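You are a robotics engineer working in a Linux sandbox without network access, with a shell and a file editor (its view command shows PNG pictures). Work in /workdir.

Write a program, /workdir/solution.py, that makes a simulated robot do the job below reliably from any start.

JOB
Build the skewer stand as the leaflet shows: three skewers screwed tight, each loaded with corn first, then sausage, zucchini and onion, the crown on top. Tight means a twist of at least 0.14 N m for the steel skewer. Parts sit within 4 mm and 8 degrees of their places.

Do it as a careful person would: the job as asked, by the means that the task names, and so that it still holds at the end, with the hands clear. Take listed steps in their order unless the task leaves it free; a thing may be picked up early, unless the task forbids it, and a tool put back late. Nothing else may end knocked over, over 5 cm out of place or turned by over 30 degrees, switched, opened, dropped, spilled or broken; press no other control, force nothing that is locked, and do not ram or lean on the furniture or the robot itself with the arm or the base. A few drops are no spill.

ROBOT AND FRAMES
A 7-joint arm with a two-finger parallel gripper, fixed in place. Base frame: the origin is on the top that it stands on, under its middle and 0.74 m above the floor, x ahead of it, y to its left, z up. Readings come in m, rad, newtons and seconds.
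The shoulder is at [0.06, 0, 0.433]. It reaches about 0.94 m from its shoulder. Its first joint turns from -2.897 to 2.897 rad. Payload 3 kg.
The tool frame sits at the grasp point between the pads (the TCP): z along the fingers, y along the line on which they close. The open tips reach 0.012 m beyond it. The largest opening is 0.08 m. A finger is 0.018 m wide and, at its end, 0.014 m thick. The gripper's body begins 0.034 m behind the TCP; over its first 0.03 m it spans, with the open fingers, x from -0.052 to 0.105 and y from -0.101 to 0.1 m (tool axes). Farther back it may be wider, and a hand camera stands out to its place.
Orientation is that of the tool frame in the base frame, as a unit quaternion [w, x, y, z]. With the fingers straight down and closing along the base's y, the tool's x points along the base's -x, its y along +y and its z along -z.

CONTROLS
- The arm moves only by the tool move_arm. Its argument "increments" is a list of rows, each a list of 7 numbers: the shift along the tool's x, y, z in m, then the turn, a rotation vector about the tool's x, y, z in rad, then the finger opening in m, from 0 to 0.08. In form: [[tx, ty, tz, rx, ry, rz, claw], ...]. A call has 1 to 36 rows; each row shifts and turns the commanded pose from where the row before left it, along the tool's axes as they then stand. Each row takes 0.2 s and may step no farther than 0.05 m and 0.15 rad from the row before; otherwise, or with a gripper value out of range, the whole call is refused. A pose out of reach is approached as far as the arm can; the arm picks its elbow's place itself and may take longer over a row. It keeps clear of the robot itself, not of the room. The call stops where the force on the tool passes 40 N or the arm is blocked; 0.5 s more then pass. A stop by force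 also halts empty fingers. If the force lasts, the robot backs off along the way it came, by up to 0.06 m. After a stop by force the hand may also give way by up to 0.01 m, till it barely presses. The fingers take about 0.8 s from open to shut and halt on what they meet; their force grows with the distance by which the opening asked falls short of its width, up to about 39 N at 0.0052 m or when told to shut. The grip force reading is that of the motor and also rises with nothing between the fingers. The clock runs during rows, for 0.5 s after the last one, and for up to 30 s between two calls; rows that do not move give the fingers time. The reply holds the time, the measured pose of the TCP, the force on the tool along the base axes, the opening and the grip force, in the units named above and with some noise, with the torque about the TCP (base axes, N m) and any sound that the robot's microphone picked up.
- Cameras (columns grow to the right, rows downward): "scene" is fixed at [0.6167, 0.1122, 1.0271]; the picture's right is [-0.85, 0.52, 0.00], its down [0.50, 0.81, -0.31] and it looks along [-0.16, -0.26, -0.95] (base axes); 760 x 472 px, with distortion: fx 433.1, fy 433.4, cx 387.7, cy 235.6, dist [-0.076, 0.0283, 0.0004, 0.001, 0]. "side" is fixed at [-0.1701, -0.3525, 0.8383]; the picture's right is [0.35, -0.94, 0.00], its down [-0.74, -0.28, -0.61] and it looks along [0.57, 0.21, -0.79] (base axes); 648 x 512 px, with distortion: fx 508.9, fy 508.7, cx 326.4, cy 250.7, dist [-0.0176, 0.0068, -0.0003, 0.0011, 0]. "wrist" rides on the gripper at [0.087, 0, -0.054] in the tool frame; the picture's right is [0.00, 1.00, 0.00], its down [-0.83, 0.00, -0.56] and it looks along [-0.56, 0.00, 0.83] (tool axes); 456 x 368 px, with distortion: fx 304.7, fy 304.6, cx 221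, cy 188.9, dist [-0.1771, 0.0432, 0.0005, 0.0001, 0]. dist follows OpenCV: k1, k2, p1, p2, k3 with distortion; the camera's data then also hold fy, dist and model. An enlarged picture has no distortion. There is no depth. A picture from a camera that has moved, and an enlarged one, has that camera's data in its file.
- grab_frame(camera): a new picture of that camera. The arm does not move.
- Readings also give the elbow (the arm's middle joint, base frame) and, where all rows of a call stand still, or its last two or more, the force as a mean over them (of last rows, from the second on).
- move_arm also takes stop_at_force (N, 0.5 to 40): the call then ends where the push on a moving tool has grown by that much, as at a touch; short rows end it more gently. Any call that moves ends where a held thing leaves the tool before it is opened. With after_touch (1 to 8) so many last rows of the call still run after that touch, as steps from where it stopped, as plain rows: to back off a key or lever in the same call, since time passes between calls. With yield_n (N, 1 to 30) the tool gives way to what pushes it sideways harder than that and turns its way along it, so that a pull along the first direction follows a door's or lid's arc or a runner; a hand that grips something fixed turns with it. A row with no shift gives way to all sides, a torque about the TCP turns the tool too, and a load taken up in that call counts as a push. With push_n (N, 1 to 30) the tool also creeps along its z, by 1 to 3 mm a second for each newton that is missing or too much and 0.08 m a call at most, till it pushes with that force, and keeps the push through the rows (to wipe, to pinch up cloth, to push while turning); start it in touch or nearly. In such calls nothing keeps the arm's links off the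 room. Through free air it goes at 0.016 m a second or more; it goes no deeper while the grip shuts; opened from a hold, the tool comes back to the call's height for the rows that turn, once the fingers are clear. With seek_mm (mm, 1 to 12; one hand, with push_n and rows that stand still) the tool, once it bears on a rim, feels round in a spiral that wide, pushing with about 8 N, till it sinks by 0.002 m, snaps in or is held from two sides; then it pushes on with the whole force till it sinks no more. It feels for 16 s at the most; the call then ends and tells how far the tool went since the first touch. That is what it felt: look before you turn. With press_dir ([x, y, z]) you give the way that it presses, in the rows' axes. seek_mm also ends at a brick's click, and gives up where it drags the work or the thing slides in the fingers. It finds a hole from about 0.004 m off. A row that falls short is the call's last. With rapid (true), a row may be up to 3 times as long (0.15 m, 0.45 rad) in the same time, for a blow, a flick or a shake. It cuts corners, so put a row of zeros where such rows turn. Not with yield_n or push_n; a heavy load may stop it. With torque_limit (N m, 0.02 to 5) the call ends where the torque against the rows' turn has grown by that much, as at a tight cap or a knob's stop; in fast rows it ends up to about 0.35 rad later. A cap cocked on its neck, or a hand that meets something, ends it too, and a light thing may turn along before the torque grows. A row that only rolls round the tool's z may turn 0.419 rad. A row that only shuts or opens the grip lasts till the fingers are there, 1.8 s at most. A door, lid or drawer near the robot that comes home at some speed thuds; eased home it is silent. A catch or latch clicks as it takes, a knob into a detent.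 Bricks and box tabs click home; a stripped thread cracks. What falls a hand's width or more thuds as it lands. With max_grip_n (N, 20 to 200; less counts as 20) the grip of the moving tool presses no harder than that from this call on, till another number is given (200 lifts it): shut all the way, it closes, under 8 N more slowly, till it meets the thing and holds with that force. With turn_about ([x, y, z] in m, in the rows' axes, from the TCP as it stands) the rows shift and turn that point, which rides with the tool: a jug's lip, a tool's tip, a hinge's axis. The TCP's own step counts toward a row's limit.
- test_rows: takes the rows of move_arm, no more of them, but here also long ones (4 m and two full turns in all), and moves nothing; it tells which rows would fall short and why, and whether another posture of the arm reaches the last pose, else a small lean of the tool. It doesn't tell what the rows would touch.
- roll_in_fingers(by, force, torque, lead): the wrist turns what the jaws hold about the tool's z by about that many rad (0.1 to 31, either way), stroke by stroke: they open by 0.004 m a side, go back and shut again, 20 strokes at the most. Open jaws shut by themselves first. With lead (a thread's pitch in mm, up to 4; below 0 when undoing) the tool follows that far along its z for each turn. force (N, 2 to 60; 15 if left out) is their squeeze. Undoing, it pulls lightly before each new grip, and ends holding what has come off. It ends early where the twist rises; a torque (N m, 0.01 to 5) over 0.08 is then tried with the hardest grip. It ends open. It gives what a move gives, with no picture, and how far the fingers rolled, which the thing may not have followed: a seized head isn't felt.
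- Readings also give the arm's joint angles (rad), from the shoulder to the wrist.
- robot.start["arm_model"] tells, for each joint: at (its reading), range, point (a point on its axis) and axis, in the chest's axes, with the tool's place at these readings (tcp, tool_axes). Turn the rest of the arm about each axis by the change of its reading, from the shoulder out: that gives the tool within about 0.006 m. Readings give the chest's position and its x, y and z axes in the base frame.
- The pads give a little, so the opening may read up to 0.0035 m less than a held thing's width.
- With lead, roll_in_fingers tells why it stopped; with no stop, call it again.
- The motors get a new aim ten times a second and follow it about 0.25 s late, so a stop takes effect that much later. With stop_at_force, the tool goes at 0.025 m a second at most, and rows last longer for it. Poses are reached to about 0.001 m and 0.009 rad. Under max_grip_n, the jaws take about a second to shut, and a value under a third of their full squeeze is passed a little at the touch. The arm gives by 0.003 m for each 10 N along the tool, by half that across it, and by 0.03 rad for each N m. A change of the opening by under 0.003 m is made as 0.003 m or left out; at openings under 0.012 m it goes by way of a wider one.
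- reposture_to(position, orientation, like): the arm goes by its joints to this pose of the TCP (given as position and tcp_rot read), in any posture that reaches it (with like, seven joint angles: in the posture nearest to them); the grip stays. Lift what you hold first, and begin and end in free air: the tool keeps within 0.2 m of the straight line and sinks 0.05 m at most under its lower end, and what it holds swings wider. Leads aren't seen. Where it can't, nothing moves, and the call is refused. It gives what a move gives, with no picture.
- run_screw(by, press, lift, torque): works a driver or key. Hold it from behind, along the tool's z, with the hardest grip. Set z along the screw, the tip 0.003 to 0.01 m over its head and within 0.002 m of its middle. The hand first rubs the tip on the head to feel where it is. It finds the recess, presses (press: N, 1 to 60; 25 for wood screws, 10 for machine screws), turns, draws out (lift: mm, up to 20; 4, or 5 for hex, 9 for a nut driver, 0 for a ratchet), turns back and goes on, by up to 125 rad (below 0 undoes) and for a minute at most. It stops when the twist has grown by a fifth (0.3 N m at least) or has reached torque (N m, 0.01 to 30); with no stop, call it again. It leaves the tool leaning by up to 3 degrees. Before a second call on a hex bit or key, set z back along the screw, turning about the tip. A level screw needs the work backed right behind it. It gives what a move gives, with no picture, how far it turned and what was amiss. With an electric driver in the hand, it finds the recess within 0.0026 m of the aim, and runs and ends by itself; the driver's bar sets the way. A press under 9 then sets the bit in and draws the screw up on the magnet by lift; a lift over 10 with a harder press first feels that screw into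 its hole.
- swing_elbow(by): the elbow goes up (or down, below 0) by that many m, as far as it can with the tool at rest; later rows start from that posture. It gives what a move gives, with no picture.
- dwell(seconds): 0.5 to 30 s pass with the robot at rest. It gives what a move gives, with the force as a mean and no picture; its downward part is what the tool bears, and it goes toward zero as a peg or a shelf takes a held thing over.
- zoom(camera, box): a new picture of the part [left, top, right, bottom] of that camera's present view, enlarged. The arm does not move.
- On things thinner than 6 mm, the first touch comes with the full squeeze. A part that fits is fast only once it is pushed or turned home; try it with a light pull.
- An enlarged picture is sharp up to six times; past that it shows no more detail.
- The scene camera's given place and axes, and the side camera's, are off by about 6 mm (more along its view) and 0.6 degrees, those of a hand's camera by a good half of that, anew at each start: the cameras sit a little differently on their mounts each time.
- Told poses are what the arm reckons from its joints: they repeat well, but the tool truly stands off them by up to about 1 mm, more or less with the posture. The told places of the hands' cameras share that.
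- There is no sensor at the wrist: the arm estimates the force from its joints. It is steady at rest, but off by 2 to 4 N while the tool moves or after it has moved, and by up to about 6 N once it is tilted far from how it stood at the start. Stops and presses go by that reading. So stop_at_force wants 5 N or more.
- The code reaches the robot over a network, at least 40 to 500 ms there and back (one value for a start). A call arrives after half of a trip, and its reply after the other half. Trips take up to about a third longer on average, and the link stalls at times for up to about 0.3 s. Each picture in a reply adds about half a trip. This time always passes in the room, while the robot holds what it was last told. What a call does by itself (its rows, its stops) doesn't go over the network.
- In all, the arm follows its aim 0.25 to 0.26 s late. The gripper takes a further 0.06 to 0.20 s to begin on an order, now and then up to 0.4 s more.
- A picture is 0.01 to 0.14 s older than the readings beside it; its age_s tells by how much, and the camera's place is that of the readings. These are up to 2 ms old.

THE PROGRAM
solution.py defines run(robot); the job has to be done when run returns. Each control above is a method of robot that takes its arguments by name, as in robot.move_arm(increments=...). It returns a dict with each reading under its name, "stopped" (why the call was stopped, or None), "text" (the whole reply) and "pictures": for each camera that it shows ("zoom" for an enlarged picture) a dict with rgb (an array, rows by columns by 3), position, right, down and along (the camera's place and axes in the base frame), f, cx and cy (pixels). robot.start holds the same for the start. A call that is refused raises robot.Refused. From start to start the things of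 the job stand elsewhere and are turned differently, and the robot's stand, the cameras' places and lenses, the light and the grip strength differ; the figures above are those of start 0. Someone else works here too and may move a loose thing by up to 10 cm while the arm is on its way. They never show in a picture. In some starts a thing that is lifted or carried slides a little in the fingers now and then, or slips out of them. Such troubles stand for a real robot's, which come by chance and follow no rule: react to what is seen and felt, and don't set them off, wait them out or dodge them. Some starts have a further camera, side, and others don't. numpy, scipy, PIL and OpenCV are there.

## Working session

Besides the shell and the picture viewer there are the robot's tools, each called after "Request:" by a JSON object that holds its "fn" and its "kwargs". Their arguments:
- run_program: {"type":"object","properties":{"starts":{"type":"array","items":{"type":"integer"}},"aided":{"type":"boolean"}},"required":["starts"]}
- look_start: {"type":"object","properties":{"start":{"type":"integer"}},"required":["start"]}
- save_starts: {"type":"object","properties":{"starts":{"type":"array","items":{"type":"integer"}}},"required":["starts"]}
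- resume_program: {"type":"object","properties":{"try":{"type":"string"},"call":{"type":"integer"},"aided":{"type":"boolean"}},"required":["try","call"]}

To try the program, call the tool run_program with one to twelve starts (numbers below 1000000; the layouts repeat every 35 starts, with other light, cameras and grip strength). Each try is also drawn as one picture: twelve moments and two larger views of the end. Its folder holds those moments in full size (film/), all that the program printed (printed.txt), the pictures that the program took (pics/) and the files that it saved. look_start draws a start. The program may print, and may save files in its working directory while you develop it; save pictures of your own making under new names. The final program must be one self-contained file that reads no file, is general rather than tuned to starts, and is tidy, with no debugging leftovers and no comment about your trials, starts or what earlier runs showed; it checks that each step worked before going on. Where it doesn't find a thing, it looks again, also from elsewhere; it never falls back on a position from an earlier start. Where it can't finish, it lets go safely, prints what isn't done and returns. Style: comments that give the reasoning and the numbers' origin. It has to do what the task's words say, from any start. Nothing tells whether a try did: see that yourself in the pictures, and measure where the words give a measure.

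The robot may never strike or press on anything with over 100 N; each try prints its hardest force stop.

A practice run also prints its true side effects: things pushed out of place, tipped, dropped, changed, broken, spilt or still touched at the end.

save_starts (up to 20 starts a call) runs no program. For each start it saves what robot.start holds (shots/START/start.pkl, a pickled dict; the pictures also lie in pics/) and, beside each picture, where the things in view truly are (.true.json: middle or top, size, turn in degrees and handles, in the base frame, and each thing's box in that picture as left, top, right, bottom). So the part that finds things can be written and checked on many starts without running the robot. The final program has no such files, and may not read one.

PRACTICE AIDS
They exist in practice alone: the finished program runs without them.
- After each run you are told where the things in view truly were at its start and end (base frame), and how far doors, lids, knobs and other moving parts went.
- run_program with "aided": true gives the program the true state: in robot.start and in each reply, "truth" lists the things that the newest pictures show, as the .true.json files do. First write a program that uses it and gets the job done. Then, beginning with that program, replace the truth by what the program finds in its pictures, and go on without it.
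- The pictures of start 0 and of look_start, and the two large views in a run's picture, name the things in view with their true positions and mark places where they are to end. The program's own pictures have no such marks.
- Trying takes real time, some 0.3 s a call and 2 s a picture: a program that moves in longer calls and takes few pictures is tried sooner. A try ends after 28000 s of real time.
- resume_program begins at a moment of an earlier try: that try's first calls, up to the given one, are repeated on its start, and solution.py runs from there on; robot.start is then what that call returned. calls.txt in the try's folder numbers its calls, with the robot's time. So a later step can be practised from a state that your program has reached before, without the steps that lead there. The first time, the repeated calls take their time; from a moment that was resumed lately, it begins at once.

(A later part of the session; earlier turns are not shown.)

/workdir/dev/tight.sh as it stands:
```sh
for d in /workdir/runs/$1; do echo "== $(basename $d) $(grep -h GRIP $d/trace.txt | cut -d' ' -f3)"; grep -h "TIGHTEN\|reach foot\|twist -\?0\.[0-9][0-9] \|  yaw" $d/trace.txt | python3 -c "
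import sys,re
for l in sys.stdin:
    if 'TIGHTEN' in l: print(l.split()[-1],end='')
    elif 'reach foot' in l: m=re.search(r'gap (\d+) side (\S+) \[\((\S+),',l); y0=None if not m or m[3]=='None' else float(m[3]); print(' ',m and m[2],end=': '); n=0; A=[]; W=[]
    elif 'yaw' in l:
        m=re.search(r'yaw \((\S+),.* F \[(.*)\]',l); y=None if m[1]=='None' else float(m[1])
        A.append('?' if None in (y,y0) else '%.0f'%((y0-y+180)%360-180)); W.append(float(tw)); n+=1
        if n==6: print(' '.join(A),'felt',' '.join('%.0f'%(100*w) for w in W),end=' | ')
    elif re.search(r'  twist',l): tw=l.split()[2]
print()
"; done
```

Request:
{"fn": "run_program", "kwargs": {"starts": [51,52,53,54,55,56,57,58,59,60,61,62], "aided": true}}

```text
start 51: the program ran to its end; ended at 1255 s after 671 calls; force stops 0; side effects: none; picture: runs/058_start51/film.png
truly, at the start (base frame, m): skewer pan middle [0.345, 0.317, 0.013], turned -76.0 degrees; corn wheel middle [0.23, 0.655, 0.023], turned -89.0 degrees; sausage slice middle [0.393, 0.721, 0.013], turned 151.0 degrees; zucchini slice middle [0.286, 0.536, 0.02], turned 97.0 degrees; onion slice middle [0.377, 0.625, 0.021], turned 48.0 degrees; corn wheel middle [0.419, 0.527, 0.023], turned 165.0 degrees; sausage slice middle [0.357, 0.489, 0.022], turned -119.0 degrees; zucchini slice middle [0.16, 0.389, 0.011], turned 92.0 degrees; onion slice middle [0.546, 0.602, 0.012], turned -122.0 degrees; corn wheel middle [0.026, 0.422, 0.014], turned 79.0 degrees; sausage slice middle [0.272, 0.731, 0.013], turned 89.0 degrees; zucchini slice middle [0.072, 0.545, 0.011], turned 98.0 degrees; onion slice middle [0.48, 0.717, 0.012], turned 33.0 degrees; skewer crown middle [0.235, 0.105, 0.017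], turned -109.0 degrees; steel skewer middle [0.425, 0.173, 0.078], turned -73.0 degrees; steel skewer middle [0.345, 0.05, 0.078], turned -84.0 degrees
truly, at the end (base frame, m): skewer pan middle [0.343, 0.316, 0.013], turned -75.0 degrees; corn wheel middle [0.394, 0.329, 0.046], turned 88.0 degrees; sausage slice middle [0.324, 0.349, 0.073], turned -122.0 degrees; zucchini slice middle [0.324, 0.348, 0.097], turned -135.0 degrees; onion slice middle [0.343, 0.278, 0.12], turned 131.0 degrees; corn wheel middle [0.324, 0.349, 0.046], turned -34.0 degrees; sausage slice middle [0.343, 0.278, 0.073], turned 120.0 degrees; zucchini slice middle [0.343, 0.278, 0.097], turned 40.0 degrees; onion slice middle [0.395, 0.33, 0.12], turned 119.0 degrees; corn wheel middle [0.343, 0.279, 0.046], turned 11.0 degrees; sausage slice middle [0.394, 0.329, 0.073], turned 160.0 degrees; zucchini slice middle [0.395, 0.329, 0.097], turned 124.0 degrees; onion slice middle [0.324, 0.348, 0.12], turned 94.0 degrees; skewer crown middle [0.364, 0.321, 0.149], turned -75.0 degrees; steel skewer middle [0.324, 0.349, 0.092], turned 84.0 degrees; steel skewer middle [0.343, 0.278, 0.092], turned -2.0 degrees
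Try 1 to put corn on skewer 1 failed: stopped in row 5: the held thing left the tool; the commanded pose is now the measured one
Try 1 to put corn on skewer 2 failed: the corn does not look as it should
Try 2 to put corn on skewer 2 failed: stopped in row 7: the held thing left the tool; the commanded pose is now the measured one
Try 1 to put the crown on failed: stopped in row 5: the held thing left the tool; the commanded pose is now the measured one
The stand is built.

start 52: the program ran to its end; ended at 1130 s after 569 calls; force stops 0; side effects: none; picture: runs/058_start52/film.png
truly, at the start (base frame, m): skewer pan middle [0.473, -0.004, 0.013], turned -126.0 degrees; corn wheel middle [0.792, 0.236, 0.014], turned 39.0 degrees; sausage slice middle [0.402, 0.216, 0.013], turned -137.0 degrees; zucchini slice middle [0.704, 0.305, 0.011], turned -138.0 degrees; onion slice middle [0.863, 0.132, 0.012], turned -110.0 degrees; corn wheel middle [0.628, 0.157, 0.023], turned -158.0 degrees; sausage slice middle [0.686, 0.085, 0.022], turned -21.0 degrees; zucchini slice middle [0.625, 0.377, 0.011], turned 29.0 degrees; onion slice middle [0.692, 0.2, 0.021], turned -19.0 degrees; corn wheel middle [0.331, 0.073, 0.014], turned -79.0 degrees; sausage slice middle [0.634, 0.058, 0.022], turned -47.0 degrees; zucchini slice middle [0.499, 0.35, 0.011], turned -31.0 degrees; onion slice middle [0.84, 0.015, 0.012], turned 154.0 degrees; skewer crown middle [0.32, -0.115, 0.017], turned -140.0 degrees; steel skewer middle [0.44, -0.165, 0.078], turned -156.0 degrees; steel skewer middle [0.365, -0.208, 0.078], turned -109.0 degrees
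truly, at the end (base frame, m): skewer pan middle [0.472, -0.004, 0.013], turned -129.0 degrees; corn wheel middle [0.488, 0.03, 0.046], turned 134.0 degrees; sausage slice middle [0.442, -0.026, 0.073], turned 93.0 degrees; zucchini slice middle [0.488, 0.031, 0.097], turned 169.0 degrees; onion slice middle [0.487, 0.031, 0.12], turned -52.0 degrees; corn wheel middle [0.513, -0.037, 0.046], turned -92.0 degrees; sausage slice middle [0.488, 0.03, 0.073], turned -2.0 degrees; zucchini slice middle [0.514, -0.037, 0.097], turned 126.0 degrees; onion slice middle [0.442, -0.025, 0.12], turned 10.0 degrees; corn wheel middle [0.442, -0.026, 0.046], turned -51.0 degrees; sausage slice middle [0.514, -0.037, 0.073], turned 86.0 degrees; zucchini slice middle [0.442, -0.026, 0.097], turned 176.0 degrees; onion slice middle [0.513, -0.037, 0.12], turned -118.0 degrees; skewer crown middle [0.489, -0.018, 0.149], turned -129.0 degrees; steel skewer middle [0.514, -0.037, 0.092], turned 0.0 degrees; steel skewer middle [0.442, -0.026, 0.092], turned -14.0 degrees
The stand is built.

start 53: the program ran to its end; ended at 1031 s after 607 calls; force stops 0; side effects: none; picture: runs/058_start53/film.png
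truly, at the start (base frame, m): skewer pan middle [0.282, -0.305, 0.013], turned 176.0 degrees; corn wheel middle [0.414, -0.301, 0.023], turned -175.0 degrees; sausage slice middle [0.555, -0.575, 0.013], turned -146.0 degrees; zucchini slice middle [0.67, -0.339, 0.011], turned -65.0 degrees; onion slice middle [0.664, -0.234, 0.012], turned -12.0 degrees; corn wheel middle [0.335, -0.13, 0.014], turned -114.0 degrees; sausage slice middle [0.267, -0.445, 0.013], turned -26.0 degrees; zucchini slice middle [0.412, -0.115, 0.011], turned -5.0 degrees; onion slice middle [0.545, -0.47, 0.021], turned 134.0 degrees; corn wheel middle [0.592, -0.225, 0.023], turned -158.0 degrees; sausage slice middle [0.439, -0.237, 0.022], turned -174.0 degrees; zucchini slice middle [0.332, -0.454, 0.011], turned -174.0 degrees; onion slice middle [0.43, -0.446, 0.021], turned -49.0 degrees; skewer crown middle [0.122, -0.293, 0.017], turned 179.0 degrees; steel skewer middle [0.149, -0.449, 0.078], turned 176.0 degrees; steel skewer middle [0.076, -0.404, 0.078], turned -160.0 degrees
truly, at the end (base frame, m): skewer pan middle [0.282, -0.305, 0.013], turned 176.0 degrees; corn wheel middle [0.277, -0.358, 0.046], turned -110.0 degrees; sausage slice middle [0.277, -0.358, 0.073], turned -173.0 degrees; zucchini slice middle [0.318, -0.297, 0.097], turned 42.0 degrees; onion slice middle [0.277, -0.357, 0.12], turned 74.0 degrees; corn wheel middle [0.247, -0.292, 0.046], turned -171.0 degrees; sausage slice middle [0.246, -0.292, 0.073], turned 3.0 degrees; zucchini slice middle [0.246, -0.292, 0.097], turned 21.0 degrees; onion slice middle [0.319, -0.298, 0.12], turned 77.0 degrees; corn wheel middle [0.318, -0.297, 0.046], turned 138.0 degrees; sausage slice middle [0.319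, -0.298, 0.073], turned 99.0 degrees; zucchini slice middle [0.278, -0.358, 0.097], turned -156.0 degrees; onion slice middle [0.246, -0.292, 0.12], turned -8.0 degrees; skewer crown middle [0.29, -0.311, 0.149], turned -64.0 degrees; steel skewer middle [0.246, -0.292, 0.092], turned 7.0 degrees; steel skewer middle [0.278, -0.358, 0.092], turned -7.0 degrees
Try 1 to put sausage on skewer 1 failed: the sausage does not look as it should
Try 1 to put sausage on skewer 3 failed: the sausage is not where it was
The stand is built.

start 54: the program ran to its end; ended at 1080 s after 594 calls; force stops 0; side effects: none; picture: runs/058_start54/film.png
truly, at the start (base frame, m): skewer pan middle [0.48, 0.046, 0.013], turned -134.0 degrees; corn wheel middle [0.482, 0.436, 0.014], turned -111.0 degrees; sausage slice middle [0.615, 0.351, 0.022], turned 74.0 degrees; zucchini slice middle [0.654, 0.302, 0.02], turned -118.0 degrees; onion slice middle [0.639, 0.178, 0.021], turned -176.0 degrees; corn wheel middle [0.516, 0.339, 0.02], turned -18.0 degrees; sausage slice middle [0.57, 0.259, 0.022], turned -132.0 degrees; zucchini slice middle [0.697, 0.387, 0.011], turned 59.0 degrees; onion slice middle [0.82, 0.122, 0.012], turned -113.0 degrees; corn wheel middle [0.762, 0.326, 0.014], turned -58.0 degrees; sausage slice middle [0.623, 0.081, 0.022], turned 120.0 degrees; zucchini slice middle [0.41, 0.334, 0.011], turned 1.0 degrees; onion slice middle [0.394, 0.157, 0.012], turned -142.0 degrees; skewer crown middle [0.223, 0.031, 0.017], turned -120.0 degrees; steel skewer middle [0.422, -0.096, 0.078], turned -152.0 degrees; steel skewer middle [0.351, -0.132, 0.078], turned -149.0 degrees
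truly, at the end (base frame, m): skewer pan middle [0.479, 0.047, 0.013], turned -135.0 degrees; corn wheel middle [0.517, 0.009, 0.046], turned 9.0 degrees; sausage slice middle [0.497, 0.079, 0.073], turned 95.0 degrees; zucchini slice middle [0.516, 0.01, 0.097], turned 1.0 degrees; onion slice middle [0.517, 0.009, 0.12], turned -55.0 degrees; corn wheel middle [0.446, 0.028, 0.046], turned -153.0 degrees; sausage slice middle [0.446, 0.028, 0.073], turned 51.0 degrees; zucchini slice middle [0.498, 0.08, 0.097], turned -1.0 degrees; onion slice middle [0.498, 0.08, 0.12], turned -150.0 degrees; corn wheel middle [0.498, 0.08, 0.046], turned 25.0 degrees; sausage slice middle [0.517, 0.01, 0.073], turned -77.0 degrees; zucchini slice middle [0.446, 0.028, 0.097], turned -52.0 degrees; onion slice middle [0.446, 0.028, 0.12], turned -82.0 degrees; skewer crown middle [0.494, 0.031, 0.149], turned -135.0 degrees; steel skewer middle [0.517, 0.01, 0.092], turned -100.0 degrees; steel skewer middle [0.446, 0.028, 0.092], turned -59.0 degrees
The stand is built.

start 55: the program ran to its end; ended at 1018 s after 585 calls; force stops 0; side effects: none; picture: runs/058_start55/film.png
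truly, at the start (base frame, m): skewer pan middle [0.259, -0.301, 0.013], turned 176.0 degrees; corn wheel middle [0.578, -0.539, 0.014], turned -153.0 degrees; sausage slice middle [0.511, -0.021, 0.013], turned -25.0 degrees; zucchini slice middle [0.668, -0.264, 0.011], turned -122.0 degrees; onion slice middle [0.653, -0.455, 0.012], turned -50.0 degrees; corn wheel middle [0.608, -0.08, 0.014], turned -99.0 degrees; sausage slice middle [0.667, -0.166, 0.013], turned 5.0 degrees; zucchini slice middle [0.327, -0.101, 0.011], turned -44.0 degrees; onion slice middle [0.426, -0.297, 0.021], turned -96.0 degrees; corn wheel middle [0.426, -0.38, 0.023], turned -166.0 degrees; sausage slice middle [0.254, -0.138, 0.013], turned 161.0 degrees; zucchini slice middle [0.424, -0.047, 0.011], turned 68.0 degrees; onion slice middle [0.52, -0.232, 0.021], turned -159.0 degrees; skewer crown middle [0.065, -0.23, 0.017], turned -169.0 degrees; steel skewer middle [0.114, -0.368, 0.078], turned 176.0 degrees; steel skewer middle [0.066, -0.38, 0.078], turned -176.0 degrees
truly, at the end (base frame, m): skewer pan middle [0.26, -0.301, 0.013], turned 177.0 degrees; corn wheel middle [0.297, -0.293, 0.046], turned 99.0 degrees; sausage slice middle [0.257, -0.354, 0.073], turned 87.0 degrees; zucchini slice middle [0.257, -0.354, 0.097], turned -35.0 degrees; onion slice middle [0.296, -0.293, 0.12], turned -39.0 degrees; corn wheel middle [0.257, -0.354, 0.046], turned 17.0 degrees; zucchini slice middle [0.224, -0.289, 0.097], turned -101.0 degrees; onion slice middle [0.224, -0.289, 0.12], turned -69.0 degrees; corn wheel middle [0.224, -0.289, 0.046], turned -132.0 degrees; sausage slice middle [0.224, -0.289, 0.073], turned -148.0 degrees; zucchini slice middle [0.297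, -0.293, 0.097], turned -33.0 degrees; onion slice middle [0.257, -0.354, 0.12], turned -43.0 degrees; skewer crown middle [0.268, -0.307, 0.149], turned -63.0 degrees; steel skewer middle [0.224, -0.289, 0.092], turned -90.0 degrees; steel skewer middle [0.257, -0.354, 0.092], turned -111.0 degrees; steel skewer middle [0.297, -0.293, 0.092], turned -22.0 degrees
Try 1 to put zucchini on skewer 2 failed: the zucchini does not look as it should
Try 1 to put zucchini on skewer 3 failed: the zucchini is not where it was
The stand is built.

start 56: the program ran to its end; ended at 1178 s after 585 calls; force stops 0; side effects: none; picture: runs/058_start56/film.png
truly, at the start (base frame, m): skewer pan middle [0.315, -0.322, 0.013], turned -176.0 degrees; corn wheel middle [0.545, -0.309, 0.023], turned -85.0 degrees; sausage slice middle [0.39, -0.461, 0.013], turned -17.0 degrees; zucchini slice middle [0.476, -0.358, 0.02], turned -23.0 degrees; onion slice middle [0.722, -0.372, 0.012], turned -56.0 degrees; corn wheel middle [0.597, -0.222, 0.023], turned 107.0 degrees; sausage slice middle [0.471, -0.431, 0.022], turned 169.0 degrees; zucchini slice middle [0.279, -0.133, 0.011], turned -68.0 degrees; onion slice middle [0.611, -0.486, 0.019], turned -63.0 degrees; corn wheel middle [0.466, -0.258, 0.023], turned 161.0 degrees; sausage slice middle [0.72, -0.503, 0.013], turned -27.0 degrees; zucchini slice middle [0.493, -0.124, 0.011], turned 32.0 degrees; onion slice middle [0.717, -0.28, 0.012], turned 36.0 degrees; skewer crown middle [0.11, -0.305, 0.017], turned 146.0 degrees; steel skewer middle [0.251, -0.461, 0.078], turned 175.0 degrees; steel skewer middle [0.186, -0.421, 0.078], turned 146.0 degrees
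truly, at the end (base frame, m): skewer pan middle [0.315, -0.32, 0.013], turned -176.0 degrees; corn wheel middle [0.319, -0.373, 0.046], turned 1.0 degrees; sausage slice middle [0.279, -0.313, 0.073], turned 46.0 degrees; zucchini slice middle [0.351, -0.308, 0.097], turned 107.0 degrees; onion slice middle [0.35, -0.308, 0.12], turned -22.0 degrees; corn wheel middle [0.35, -0.308, 0.046], turned -107.0 degrees; zucchini slice middle [0.279, -0.312, 0.097], turned -26.0 degrees; onion slice middle [0.318, -0.373, 0.12], turned 126.0 degrees; corn wheel middle [0.279, -0.312, 0.046], turned 173.0 degrees; sausage slice middle [0.351, -0.308, 0.073], turned -113.0 degrees; zucchini slice middle [0.318, -0.374, 0.097], turned 157.0 degrees; onion slice middle [0.279, -0.312, 0.12], turned 25.0 degrees; skewer crown middle [0.316, -0.342, 0.149], turned -177.0 degrees; steel skewer middle [0.351, -0.308, 0.092], turned -54.0 degrees; steel skewer middle [0.278, -0.312, 0.092], turned -136.0 degrees; steel skewer middle [0.318, -0.373, 0.092], turned -24.0 degrees
The stand is built.

start 57: the program ran to its end; ended at 1020 s after 601 calls; force stops 0; side effects: none; picture: runs/058_start57/film.png
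truly, at the start (base frame, m): skewer pan middle [0.439, 0.007, 0.013], turned -130.0 degrees; corn wheel middle [0.478, 0.404, 0.014], turned -122.0 degrees; sausage slice middle [0.694, 0.21, 0.022], turned 169.0 degrees; zucchini slice middle [0.401, 0.254, 0.011], turned 136.0 degrees; onion slice middle [0.614, 0.398, 0.012], turned 101.0 degrees; corn wheel middle [0.725, 0.281, 0.014], turned 176.0 degrees; sausage slice middle [0.707, 0.055, 0.022], turned -175.0 degrees; zucchini slice middle [0.601, -0.041, 0.011], turned 72.0 degrees; onion slice middle [0.8, 0.213, 0.012], turned -116.0 degrees; corn wheel middle [0.322, 0.171, 0.014], turned -138.0 degrees; sausage slice middle [0.59, 0.283, 0.022], turned -170.0 degrees; zucchini slice middle [0.671, 0.108, 0.02], turned -34.0 degrees; onion slice middle [0.801, 0.093, 0.017], turned 59.0 degrees; skewer crown middle [0.299, -0.091, 0.017], turned -153.0 degrees; steel skewer middle [0.463, -0.164, 0.078], turned -151.0 degrees; steel skewer middle [0.371, -0.219, 0.078], turned -162.0 degrees
truly, at the end (base frame, m): skewer pan middle [0.437, 0.011, 0.013], turned -131.0 degrees; corn wheel middle [0.478, -0.025, 0.046], turned -5.0 degrees; sausage slice middle [0.478, -0.024, 0.073], turned -73.0 degrees; zucchini slice middle [0.407, -0.011, 0.097], turned 102.0 degrees; onion slice middle [0.406, -0.01, 0.12], turned 75.0 degrees; corn wheel middle [0.454, 0.045, 0.046], turned 120.0 degrees; sausage slice middle [0.406, -0.011, 0.073], turned 124.0 degrees; zucchini slice middle [0.478, -0.024, 0.097], turned 86.0 degrees; onion slice middle [0.454, 0.045, 0.12], turned 17.0 degrees; corn wheel middle [0.406, -0.011, 0.046], turned -149.0 degrees; sausage slice middle [0.454, 0.044, 0.073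], turned -155.0 degrees; zucchini slice middle [0.454, 0.044, 0.097], turned -34.0 degrees; onion slice middle [0.478, -0.025, 0.12], turned -96.0 degrees; skewer crown middle [0.454, -0.004, 0.149], turned -131.0 degrees; steel skewer middle [0.454, 0.044, 0.092], turned -72.0 degrees; steel skewer middle [0.478, -0.024, 0.092], turned -91.0 degrees
pull sausage [ 0.0279 -0.0531  0.    ]
The stand is built.

start 58: the program ran to its end; ended at 526 s after 296 calls; force stops 0; side effects: none; picture: runs/058_start58/film.png
truly, at the start (base frame, m): skewer pan middle [0.27, -0.331, 0.013], turned 176.0 degrees; corn wheel middle [0.577, -0.319, 0.023], turned 67.0 degrees; sausage slice middle [0.508, -0.091, 0.013], turned -159.0 degrees; zucchini slice middle [0.355, -0.122, 0.011], turned -177.0 degrees; onion slice middle [0.435, -0.383, 0.021], turned -88.0 degrees; corn wheel middle [0.23, -0.135, 0.014], turned 140.0 degrees; sausage slice middle [0.448, -0.232, 0.022], turned 28.0 degrees; zucchini slice middle [0.594, -0.403, 0.02], turned 133.0 degrees; onion slice middle [0.503, -0.396, 0.021], turned -89.0 degrees; corn wheel middle [0.666, -0.231, 0.014], turned 152.0 degrees; sausage slice middle [0.677, -0.496, 0.013], turned -161.0 degrees; zucchini slice middle [0.427, -0.09, 0.011], turned 19.0 degrees; onion slice middle [0.569, -0.536, 0.012], turned 75.0 degrees; skewer crown middle [0.098, -0.21, 0.017], turned -155.0 degrees; steel skewer middle [0.118, -0.377, 0.078], turned -142.0 degrees; steel skewer middle [0.064, -0.368, 0.078], turned 163.0 degrees
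truly, at the end (base frame, m): skewer pan middle [0.27, -0.329, 0.013], turned 177.0 degrees; corn wheel middle [0.577, -0.319, 0.023], turned 67.0 degrees; sausage slice middle [0.508, -0.091, 0.013], turned -159.0 degrees; zucchini slice middle [0.355, -0.122, 0.011], turned -177.0 degrees; onion slice middle [0.435, -0.383, 0.021], turned -88.0 degrees; corn wheel middle [0.23, -0.135, 0.014], turned 140.0 degrees; sausage slice middle [0.448, -0.232, 0.022], turned 28.0 degrees; zucchini slice middle [0.594, -0.403, 0.02], turned 133.0 degrees; onion slice middle [0.503, -0.396, 0.021], turned -89.0 degrees; corn wheel middle [0.666, -0.231, 0.014], turned 152.0 degrees; sausage slice middle [0.677, -0.496, 0.013], turned -161.0 degrees; zucchini slice middle [0.427, -0.09, 0.011], turned 19.0 degrees; onion slice middle [0.569, -0.536, 0.012], turned 75.0 degrees; skewer crown middle [0.098, -0.21, 0.017], turned -155.0 degrees; steel skewer middle [0.118, -0.377, 0.078], turned -142.0 degrees; steel skewer middle [0.234, -0.318, 0.092], turned -27.0 degrees
Try 1 to tighten skewer 2 failed: there is no way to grip the skewer's foot
Try 2 to tighten skewer 2 failed: there is no way to grip the skewer's foot
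Try 3 to tighten skewer 2 failed: there is no way to grip the skewer's foot
Try 4 to tighten skewer 2 failed: there is no way to grip the skewer's foot
Try 5 to tighten skewer 2 failed: there is no way to grip the skewer's foot
Try 6 to tighten skewer 2 failed: there is no way to grip the skewer's foot
Try 7 to tighten skewer 2 failed: there is no way to grip the skewer's foot
Try 8 to tighten skewer 2 failed: there is no way to grip the skewer's foot
Not done: tighten skewer 2, screw on skewer 3, tighten skewer 3, put corn on skewer 1, put corn on skewer 2, put corn on skewer 3, put sausage on skewer 1, put sausage on skewer 2, put sausage on skewer 3, put zucchini on skewer 1, put zucchini on skewer 2, put zucchini on skewer 3, put onion on skewer 1, put onion on skewer 2, put onion on skewer 3, put the crown on.

start 59: the program ran to its end; ended at 1629 s after 928 calls; force stops 0; side effects: none; picture: runs/058_start59/film.png
truly, at the start (base frame, m): skewer pan middle [0.28, -0.213, 0.013], turned 180.0 degrees; corn wheel middle [0.625, -0.124, 0.02], turned 151.0 degrees; sausage slice middle [0.624, -0.233, 0.018], turned -166.0 degrees; zucchini slice middle [0.396, 0.021, 0.011], turned 100.0 degrees; onion slice middle [0.568, -0.482, 0.012], turned 111.0 degrees; corn wheel middle [0.545, -0.157, 0.023], turned -119.0 degrees; sausage slice middle [0.455, -0.212, 0.022], turned -31.0 degrees; zucchini slice middle [0.547, 0.078, 0.011], turned 139.0 degrees; onion slice middle [0.243, -0.353, 0.012], turned 17.0 degrees; corn wheel middle [0.309, -0.047, 0.014], turned 153.0 degrees; sausage slice middle [0.488, 0.007, 0.013], turned -50.0 degrees; zucchini slice middle [0.669, -0.338, 0.011], turned 22.0 degrees; onion slice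 middle [0.371, -0.355, 0.012], turned -178.0 degrees; skewer crown middle [0.103, -0.162, 0.017], turned -180.0 degrees; steel skewer middle [0.17, -0.347, 0.078], turned 143.0 degrees; steel skewer middle [0.161, -0.249, 0.078], turned 173.0 degrees
truly, at the end (base frame, m): skewer pan middle [0.279, -0.206, 0.013], turned 177.0 degrees; corn wheel middle [0.316, -0.199, 0.046], turned -120.0 degrees; sausage slice middle [0.316, -0.199, 0.073], turned -77.0 degrees; zucchini slice middle [0.244, -0.194, 0.097], turned 44.0 degrees; onion slice middle [0.316, -0.199, 0.12], turned 94.0 degrees; corn wheel middle [0.276, -0.26, 0.046], turned -100.0 degrees; sausage slice middle [0.276, -0.26, 0.073], turned -48.0 degrees; zucchini slice middle [0.276, -0.26, 0.097], turned 83.0 degrees; onion slice middle [0.244, -0.194, 0.12], turned 51.0 degrees; corn wheel middle [0.244, -0.194, 0.046], turned 75.0 degrees; sausage slice middle [0.244, -0.194, 0.073], turned 4.0 degrees; zucchini slice middle [0.316, -0.198, 0.097], turned 103.0 degrees; onion slice middle [0.276, -0.26, 0.12], turned 157.0 degrees; skewer crown middle [0.279, -0.228, 0.149], turned 177.0 degrees; steel skewer middle [0.316, -0.199, 0.092], turned -108.0 degrees; steel skewer middle [0.276, -0.26, 0.092], turned -153.0 degrees
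Try 1 to put sausage on skewer 1 failed: stopped in row 6: the held thing left the tool; the commanded pose is now the measured one
Try 1 to put onion on skewer 2 failed: stopped in row 2: the force on the tool changed by as much as was asked; the commanded pose now lies on the row's line, as far along as the tool got
Try 2 to put onion on skewer 2 failed: stopped in row 2: the force on the tool changed by as much as was asked; the commanded pose now lies on the row's line, as far along as the tool got
Try 3 to put onion on skewer 2 failed: stopped in row 2: the force on the tool changed by as much as was asked; the commanded pose now lies on the row's line, as far along as the tool got
Try 4 to put onion on skewer 2 failed: stopped in row 2: the force on the tool changed by as much as was asked; the commanded pose now lies on the row's line, as far along as the tool got
Try 5 to put onion on skewer 2 failed: stopped in row 2: the force on the tool changed by as much as was asked; the commanded pose now lies on the row's line, as far along as the tool got
pull onion [-0.0269  0.0132  0.    ]
Try 6 to put onion on skewer 2 failed: the onion has slid in the fingers
The stand is built.

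start 60: the program ran to its end; ended at 1010 s after 570 calls; force stops 0; side effects: none; picture: runs/058_start60/film.png
truly, at the start (base frame, m): skewer pan middle [0.277, 0.306, 0.013], turned -95.0 degrees; corn wheel middle [0.111, 0.573, 0.014], turned 106.0 degrees; sausage slice middle [0.417, 0.715, 0.013], turned 159.0 degrees; zucchini slice middle [0.586, 0.602, 0.011], turned 144.0 degrees; onion slice middle [0.505, 0.707, 0.012], turned -83.0 degrees; corn wheel middle [0.225, 0.555, 0.023], turned -50.0 degrees; sausage slice middle [0.271, 0.741, 0.013], turned 156.0 degrees; zucchini slice middle [0.099, 0.364, 0.011], turned 145.0 degrees; onion slice middle [0.447, 0.602, 0.021], turned -4.0 degrees; corn wheel middle [0.225, 0.482, 0.023], turned -10.0 degrees; sausage slice middle [0.211, 0.651, 0.022], turned -163.0 degrees; zucchini slice middle [0.298, 0.48, 0.02], turned 7.0 degrees; onion slice middle [0.408, 0.48, 0.021], turned 54.0 degrees; skewer crown middle [0.319, 0.126, 0.017], turned -54.0 degrees; steel skewer middle [0.456, 0.277, 0.078], turned -93.0 degrees; steel skewer middle [0.423, 0.103, 0.078], turned -88.0 degrees
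truly, at the end (base frame, m): skewer pan middle [0.271, 0.305, 0.013], turned -97.0 degrees; corn wheel middle [0.325, 0.299, 0.046], turned -126.0 degrees; zucchini slice middle [0.265, 0.342, 0.097], turned -93.0 degrees; onion slice middle [0.265, 0.342, 0.12], turned 158.0 degrees; corn wheel middle [0.266, 0.343, 0.046], turned 3.0 degrees; onion slice middle [0.324, 0.299, 0.12], turned 146.0 degrees; corn wheel middle [0.257, 0.27, 0.046], turned -1.0 degrees; zucchini slice middle [0.324, 0.299, 0.097], turned 151.0 degrees; onion slice middle [0.257, 0.27, 0.12], turned 62.0 degrees; skewer crown middle [0.292, 0.302, 0.149], turned -97.0 degrees; steel skewer middle [0.265, 0.342, 0.092], turned 73.0 degrees; steel skewer middle [0.324, 0.299, 0.092], turned -34.0 degrees; steel skewer middle [0.257, 0.27, 0.092], turned -16.0 degrees; leaflet middle [0.594, 0.33, 0.133], turned -90.0 degrees
pull zucchini [-0.057   0.0189  0.    ]
The stand is built.

start 61: the program ran to its end; ended at 1165 s after 605 calls; force stops 0; side effects: none; picture: runs/058_start61/film.png
truly, at the start (base frame, m): skewer pan middle [0.38, -0.263, 0.013], turned 180.0 degrees; corn wheel middle [0.769, -0.432, 0.014], turned -160.0 degrees; sausage slice middle [0.764, -0.262, 0.013], turned -98.0 degrees; zucchini slice middle [0.569, -0.121, 0.016], turned -44.0 degrees; onion slice middle [0.442, -0.399, 0.012], turned -91.0 degrees; corn wheel middle [0.595, -0.256, 0.023], turned 51.0 degrees; sausage slice middle [0.479, -0.094, 0.013], turned 79.0 degrees; zucchini slice middle [0.658, -0.552, 0.011], turned -70.0 degrees; onion slice middle [0.627, -0.329, 0.021], turned 163.0 degrees; corn wheel middle [0.535, -0.374, 0.023], turned -70.0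 degrees; sausage slice middle [0.78, -0.089, 0.013], turned 149.0 degrees; zucchini slice middle [0.6, 0.006, 0.011], turned 89.0 degrees; onion slice middle [0.408, -0.068, 0.012], turned 106.0 degrees; skewer crown middle [0.21, -0.218, 0.017], turned 150.0 degrees; steel skewer middle [0.256, -0.309, 0.078], turned -178.0 degrees; steel skewer middle [0.252, -0.367, 0.078], turned 169.0 degrees
truly, at the end (base frame, m): skewer pan middle [0.382, -0.262, 0.013], turned 179.0 degrees; corn wheel middle [0.419, -0.254, 0.046], turned -48.0 degrees; sausage slice middle [0.419, -0.253, 0.073], turned -160.0 degrees; zucchini slice middle [0.346, -0.253, 0.097], turned -158.0 degrees; onion slice middle [0.382, -0.317, 0.12], turned -68.0 degrees; corn wheel middle [0.347, -0.253, 0.046], turned 73.0 degrees; sausage slice middle [0.345, -0.252, 0.073], turned 35.0 degrees; zucchini slice middle [0.419, -0.253, 0.097], turned 153.0 degrees; onion slice middle [0.419, -0.253, 0.12], turned 170.0 degrees; corn wheel middle [0.382, -0.316, 0.046], turned 131.0 degrees; sausage slice middle [0.382, -0.316, 0.073], turned -131.0 degrees; zucchini slice middle [0.382, -0.316, 0.097], turned -153.0 degrees; onion slice middle [0.346, -0.253, 0.12], turned 144.0 degrees; skewer crown middle [0.382, -0.285, 0.149], turned 179.0 degrees; steel skewer middle [0.346, -0.253, 0.092], turned -75.0 degrees; steel skewer middle [0.382, -0.316, 0.092], turned -117.0 degrees
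Try 1 to put zucchini on skewer 1 failed: the zucchini cannot be approached
pull zucchini [-0.0038  0.0899  0.    ]
The stand is built.

start 62: the program ran to its end; ended at 975 s after 602 calls; force stops 0; side effects: none; picture: runs/058_start62/film.png
truly, at the start (base frame, m): skewer pan middle [0.48, -0.031, 0.013], turned -131.0 degrees; corn wheel middle [0.798, -0.009, 0.014], turned 79.0 degrees; sausage slice middle [0.669, 0.048, 0.022], turned 132.0 degrees; zucchini slice middle [0.39, 0.248, 0.011], turned 34.0 degrees; onion slice middle [0.57, 0.089, 0.021], turned 49.0 degrees; corn wheel middle [0.417, 0.336, 0.014], turned 56.0 degrees; sausage slice middle [0.745, 0.29, 0.013], turned -102.0 degrees; zucchini slice middle [0.634, 0.266, 0.02], turned -19.0 degrees; onion slice middle [0.829, 0.126, 0.017], turned 97.0 degrees; corn wheel middle [0.288, 0.021, 0.014], turned -37.0 degrees; sausage slice middle [0.655, 0.388, 0.013], turned -137.0 degrees; zucchini slice middle [0.542, 0.391, 0.011], turned 12.0 degrees; onion slice middle [0.811, 0.227, 0.012], turned 34.0 degrees; skewer crown middle [0.29, -0.174, 0.017], turned -165.0 degrees; steel skewer middle [0.424, -0.183, 0.078], turned -114.0 degrees; steel skewer middle [0.397, -0.235, 0.078], turned -105.0 degrees
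truly, at the end (base frame, m): skewer pan middle [0.481, -0.027, 0.013], turned -131.0 degrees; corn wheel middle [0.497, 0.007, 0.046], turned 46.0 degrees; sausage slice middle [0.451, -0.048, 0.073], turned 164.0 degrees; zucchini slice middle [0.449, -0.048, 0.097], turned -104.0 degrees; onion slice middle [0.449, -0.048, 0.12], turned -22.0 degrees; corn wheel middle [0.522, -0.062, 0.046], turned 165.0 degrees; sausage slice middle [0.497, 0.007, 0.073], turned -8.0 degrees; zucchini slice middle [0.498, 0.007, 0.097], turned 7.0 degrees; onion slice middle [0.522, -0.062, 0.12], turned -142.0 degrees; corn wheel middle [0.45, -0.048, 0.046], turned -17.0 degrees; sausage slice middle [0.522, -0.062, 0.073], turned -41.0 degrees; zucchini slice middle [0.521, -0.061, 0.097], turned 129.0 degrees; onion slice middle [0.497, 0.006, 0.12], turned 68.0 degrees; skewer crown middle [0.498, -0.042, 0.149], turned -131.0 degrees; steel skewer middle [0.522, -0.062, 0.092], turned 32.0 degrees; steel skewer middle [0.498, 0.007, 0.092], turned 52.0 degrees
pull sausage [-0.017  -0.0247  0.    ]
The stand is built.
```

```bash
cd /workdir && bash dev/tight.sh '058_*'; grep -H ">> Try\|heard\|blocked" runs/058_*/trace.txt | cut -c10-200
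```

```text
== 058_start51 26.7
0  +1: 20 19 19 19 19 19 felt 17 35 34 16 1 23 | 1  +1: ? ? ? ? ? ? felt 15 21 24 31 15 20 | 2  +1: 22 22 22 22 22 22 felt 43 31 34 13 17 13 | 
== 058_start52 40.8
0  +1: 18 18 18 18 18 18 felt 22 23 12 14 30 12 | 1  +1: 19 19 19 19 19 19 felt 26 24 24 5 14 23 | 2  +1: ? ? ? ? ? ? felt 26 20 19 1 20 12 | 
== 058_start53 38.0
0  +1: 19 19 19 19 19 19 felt 20 19 35 1 19 13 | 1  +1: 20 20 20 20 20 20 felt 11 18 -1 36 23 17 | 2  +1: ? ? ? ? ? ? felt 17 13 23 2 19 14 | 
== 058_start54 40.8
0  +1: 18 18 19 19 18 18 felt 22 19 9 24 15 0 | 1  +1: 20 20 20 20 20 19 felt 14 0 14 9 7 29 | 2  +1: ? ? ? ? ? ? felt 17 -4 -5 9 37 19 | 
== 058_start55 34.0
0  +1: 20 20 20 20 20 20 felt 33 1 16 24 25 40 | 1  +1: 19 19 20 20 20 20 felt 38 34 35 19 18 18 | 2  +1: ? ? ? ? ? ? felt 39 21 25 14 24 26 | 
== 058_start56 40.1
0  +1: 19 19 18 18 18 18 felt 31 23 16 0 24 18 | 1  +1: ? ? ? ? ? ? felt 22 31 26 5 12 14 | 2  +1: 18 19 19 19 19 19 felt 9 15 3 16 20 33 | 
== 058_start57 22.8
0  +1: ? ? ? ? ? ? felt 14 32 25 5 2 11 | 1  +1: 25 24 24 24 24 24 felt 16 11 23 22 16 5 | 2  +1: 22 22 22 22 22 22 felt 18 -4 18 15 16 -9 | 
== 058_start58 24.8
0  +1: ? ? ? ? ? ? felt 17 17 13 22 13 29 | 11111111
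== 058_start59 41.3
0  +1: ? ? ? ? ? ? felt 15 22 18 26 21 8 | 1  +1: 16 15 15 15 15 15 felt 26 9 13 14 7 22 | 2  +1: 19 20 20 20 20 20 felt 17 16 4 11 0 5 |   +1: 0 0 0 0 0 0 felt 25 8 20 23 18 11 | 
== 058_start60 30.9
0  +1: ? ? ? ? ? ? felt 22 26 23 31 22 9 | 1  +1: 21 22 21 21 21 21 felt 22 16 13 5 17 12 | 2  +1: 21 21 20 20 20 21 felt 22 25 16 23 16 32 | 
== 058_start61 34.8
0  +1: 20 20 20 20 20 20 felt 25 17 29 21 4 19 | 1  +1: 19 19 19 19 19 19 felt 16 20 45 17 39 19 | 2  +1: ? ? ? ? ? ? felt 23 26 24 30 28 29 | 
== 058_start62 38.9
0  +1: ? ? ? ? ? ? felt 15 19 9 19 18 22 | 1  +1: 19 19 20 20 20 20 felt 33 22 18 5 18 7 | 2  -1: 15 16 16 15 15 15 felt 25 29 10 5 -2 -1 | 
start51/trace.txt:>> Try 1 to put corn on skewer 1 failed: stopped in row 5: the held thing left the tool; the commanded pose is now the measured one
start51/trace.txt:344/709   !  heard: thud z 0.1464 F [-1.3, -0.1, 1.5]
start51/trace.txt:>> Try 1 to put corn on skewer 2 failed: the corn does not look as it should
start51/trace.txt:373/752   ! stopped in row 7: the held thing left the tool heard: thud z 0.2113 F [-0.2, -1.6, 0.3]
start51/trace.txt:>> Try 2 to put corn on skewer 2 failed: stopped in row 7: the held thing left the tool; the commanded pose is now the measured one
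start51/trace.txt:402/804   !  heard: thud z 0.1458 F [-0.5, -0.5, 0.1]
start51/trace.txt:423/839   !  heard: thud z 0.1465 F [-1.3, 0.1, 0.6]
start51/trace.txt:>> Try 1 to put the crown on failed: stopped in row 5: the held thing left the tool; the commanded pose is now the measured one
start52/trace.txt:322/710   !  heard: thud z 0.146 F [0.2, -0.1, 0.3]
start52/trace.txt:343/744   !  heard: thud z 0.1455 F [0.1, 0.4, -0.2]
start53/trace.txt:311/568   !  heard: thud z 0.1453 F [1.4, -1.0, -0.4]
start53/trace.txt:332/601   !  heard: thud z 0.1457 F [0.0, -0.2, -0.7]
start53/trace.txt:354/635   !  heard: thud z 0.1461 F [-0.5, -1.0, -1.1]
start53/trace.txt:>> Try 1 to put sausage on skewer 1 failed: the sausage does not look as it should
start53/trace.txt:>> Try 1 to put sausage on skewer 3 failed: the sausage is not where it was
start54/trace.txt:326/660   !  heard: thud z 0.1462 F [-0.8, -1.2, 1.8]
start54/trace.txt:347/694   !  heard: thud z 0.1459 F [-0.8, -0.6, 1.4]
start55/trace.txt:331/640   !  heard: thud z 0.146 F [2.0, -0.5, 0.5]
start55/trace.txt:>> Try 1 to put zucchini on skewer 2 failed: the zucchini does not look as it should
start55/trace.txt:>> Try 1 to put zucchini on skewer 3 failed: the zucchini is not where it was
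start56/trace.txt:311/660   !  heard: thud z 0.1461 F [0.1, -0.8, -0.2]
start56/trace.txt:330/696   !  heard: thud z 0.1461 F [0.1, -0.9, 0.5]
start56/trace.txt:351/736   !  heard: thud z 0.1462 F [0.8, -0.8, 1.1]
start57/trace.txt:333/625   !  heard: thud z 0.1457 F [0.1, 1.9, 1.5]
start58/trace.txt:>> Try 1 to tighten skewer 2 failed: there is no way to grip the skewer's foot
start58/trace.txt:>> Try 2 to tighten skewer 2 failed: there is no way to grip the skewer's foot
start58/trace.txt:>> Try 3 to tighten skewer 2 failed: there is no way to grip the skewer's foot
start58/trace.txt:>> Try 4 to tighten skewer 2 failed: there is no way to grip the skewer's foot
start58/trace.txt:>> Try 5 to tighten skewer 2 failed: there is no way to grip the skewer's foot
start58/trace.txt:>> Try 6 to tighten skewer 2 failed: there is no way to grip the skewer's foot
start58/trace.txt:>> Try 7 to tighten skewer 2 failed: there is no way to grip the skewer's foot
start58/trace.txt:>> Try 8 to tighten skewer 2 failed: there is no way to grip the skewer's foot
start59/trace.txt:428/855   !  heard: thud z 0.1456 F [0.7, -0.9, 1.4]
start59/trace.txt:450/887   !  heard: thud z 0.1461 F [-0.5, -0.4, 0.1]
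start59/trace.txt:>> Try 1 to put sausage on skewer 1 failed: stopped in row 6: the held thing left the tool; the commanded pose is now the measured one
start59/trace.txt:>> Try 1 to put onion on skewer 2 failed: stopped in row 2: the force on the tool changed by as much as was asked; the commanded pose now lies on the row's line, as far alon
start59/trace.txt:>> Try 2 to put onion on skewer 2 failed: stopped in row 2: the force on the tool changed by as much as was asked; the commanded pose now lies on the row's line, as far alon
start59/trace.txt:>> Try 3 to put onion on skewer 2 failed: stopped in row 2: the force on the tool changed by as much as was asked; the commanded pose now lies on the row's line, as far alon
start59/trace.txt:>> Try 4 to put onion on skewer 2 failed: stopped in row 2: the force on the tool changed by as much as was asked; the commanded pose now lies on the row's line, as far alon
start59/trace.txt:>> Try 5 to put onion on skewer 2 failed: stopped in row 2: the force on the tool changed by as much as was asked; the commanded pose now lies on the row's line, as far alon
start59/trace.txt:>> Try 6 to put onion on skewer 2 failed: the onion has slid in the fingers
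start60/trace.txt:306/594   !  heard: thud z 0.1461 F [-0.5, -1.1, 1.8]
start60/trace.txt:326/623   !  heard: thud z 0.1461 F [0.8, -1.3, 0.8]
start60/trace.txt:348/652   !  heard: thud z 0.1464 F [0.3, -0.3, 0.4]
start61/trace.txt:313/648   !  heard: thud z 0.1461 F [-1.4, -1.0, 0.3]
start61/trace.txt:333/686   !  heard: thud z 0.1463 F [-1.4, 0.2, -0.2]
start61/trace.txt:354/725   !  heard: thud z 0.1466 F [-2.0, -0.2, 2.2]
start61/trace.txt:>> Try 1 to put zucchini on skewer 1 failed: the zucchini cannot be approached
start62/trace.txt:325/578   !  heard: thud z 0.1457 F [-0.4, 2.5, 1.3]
```

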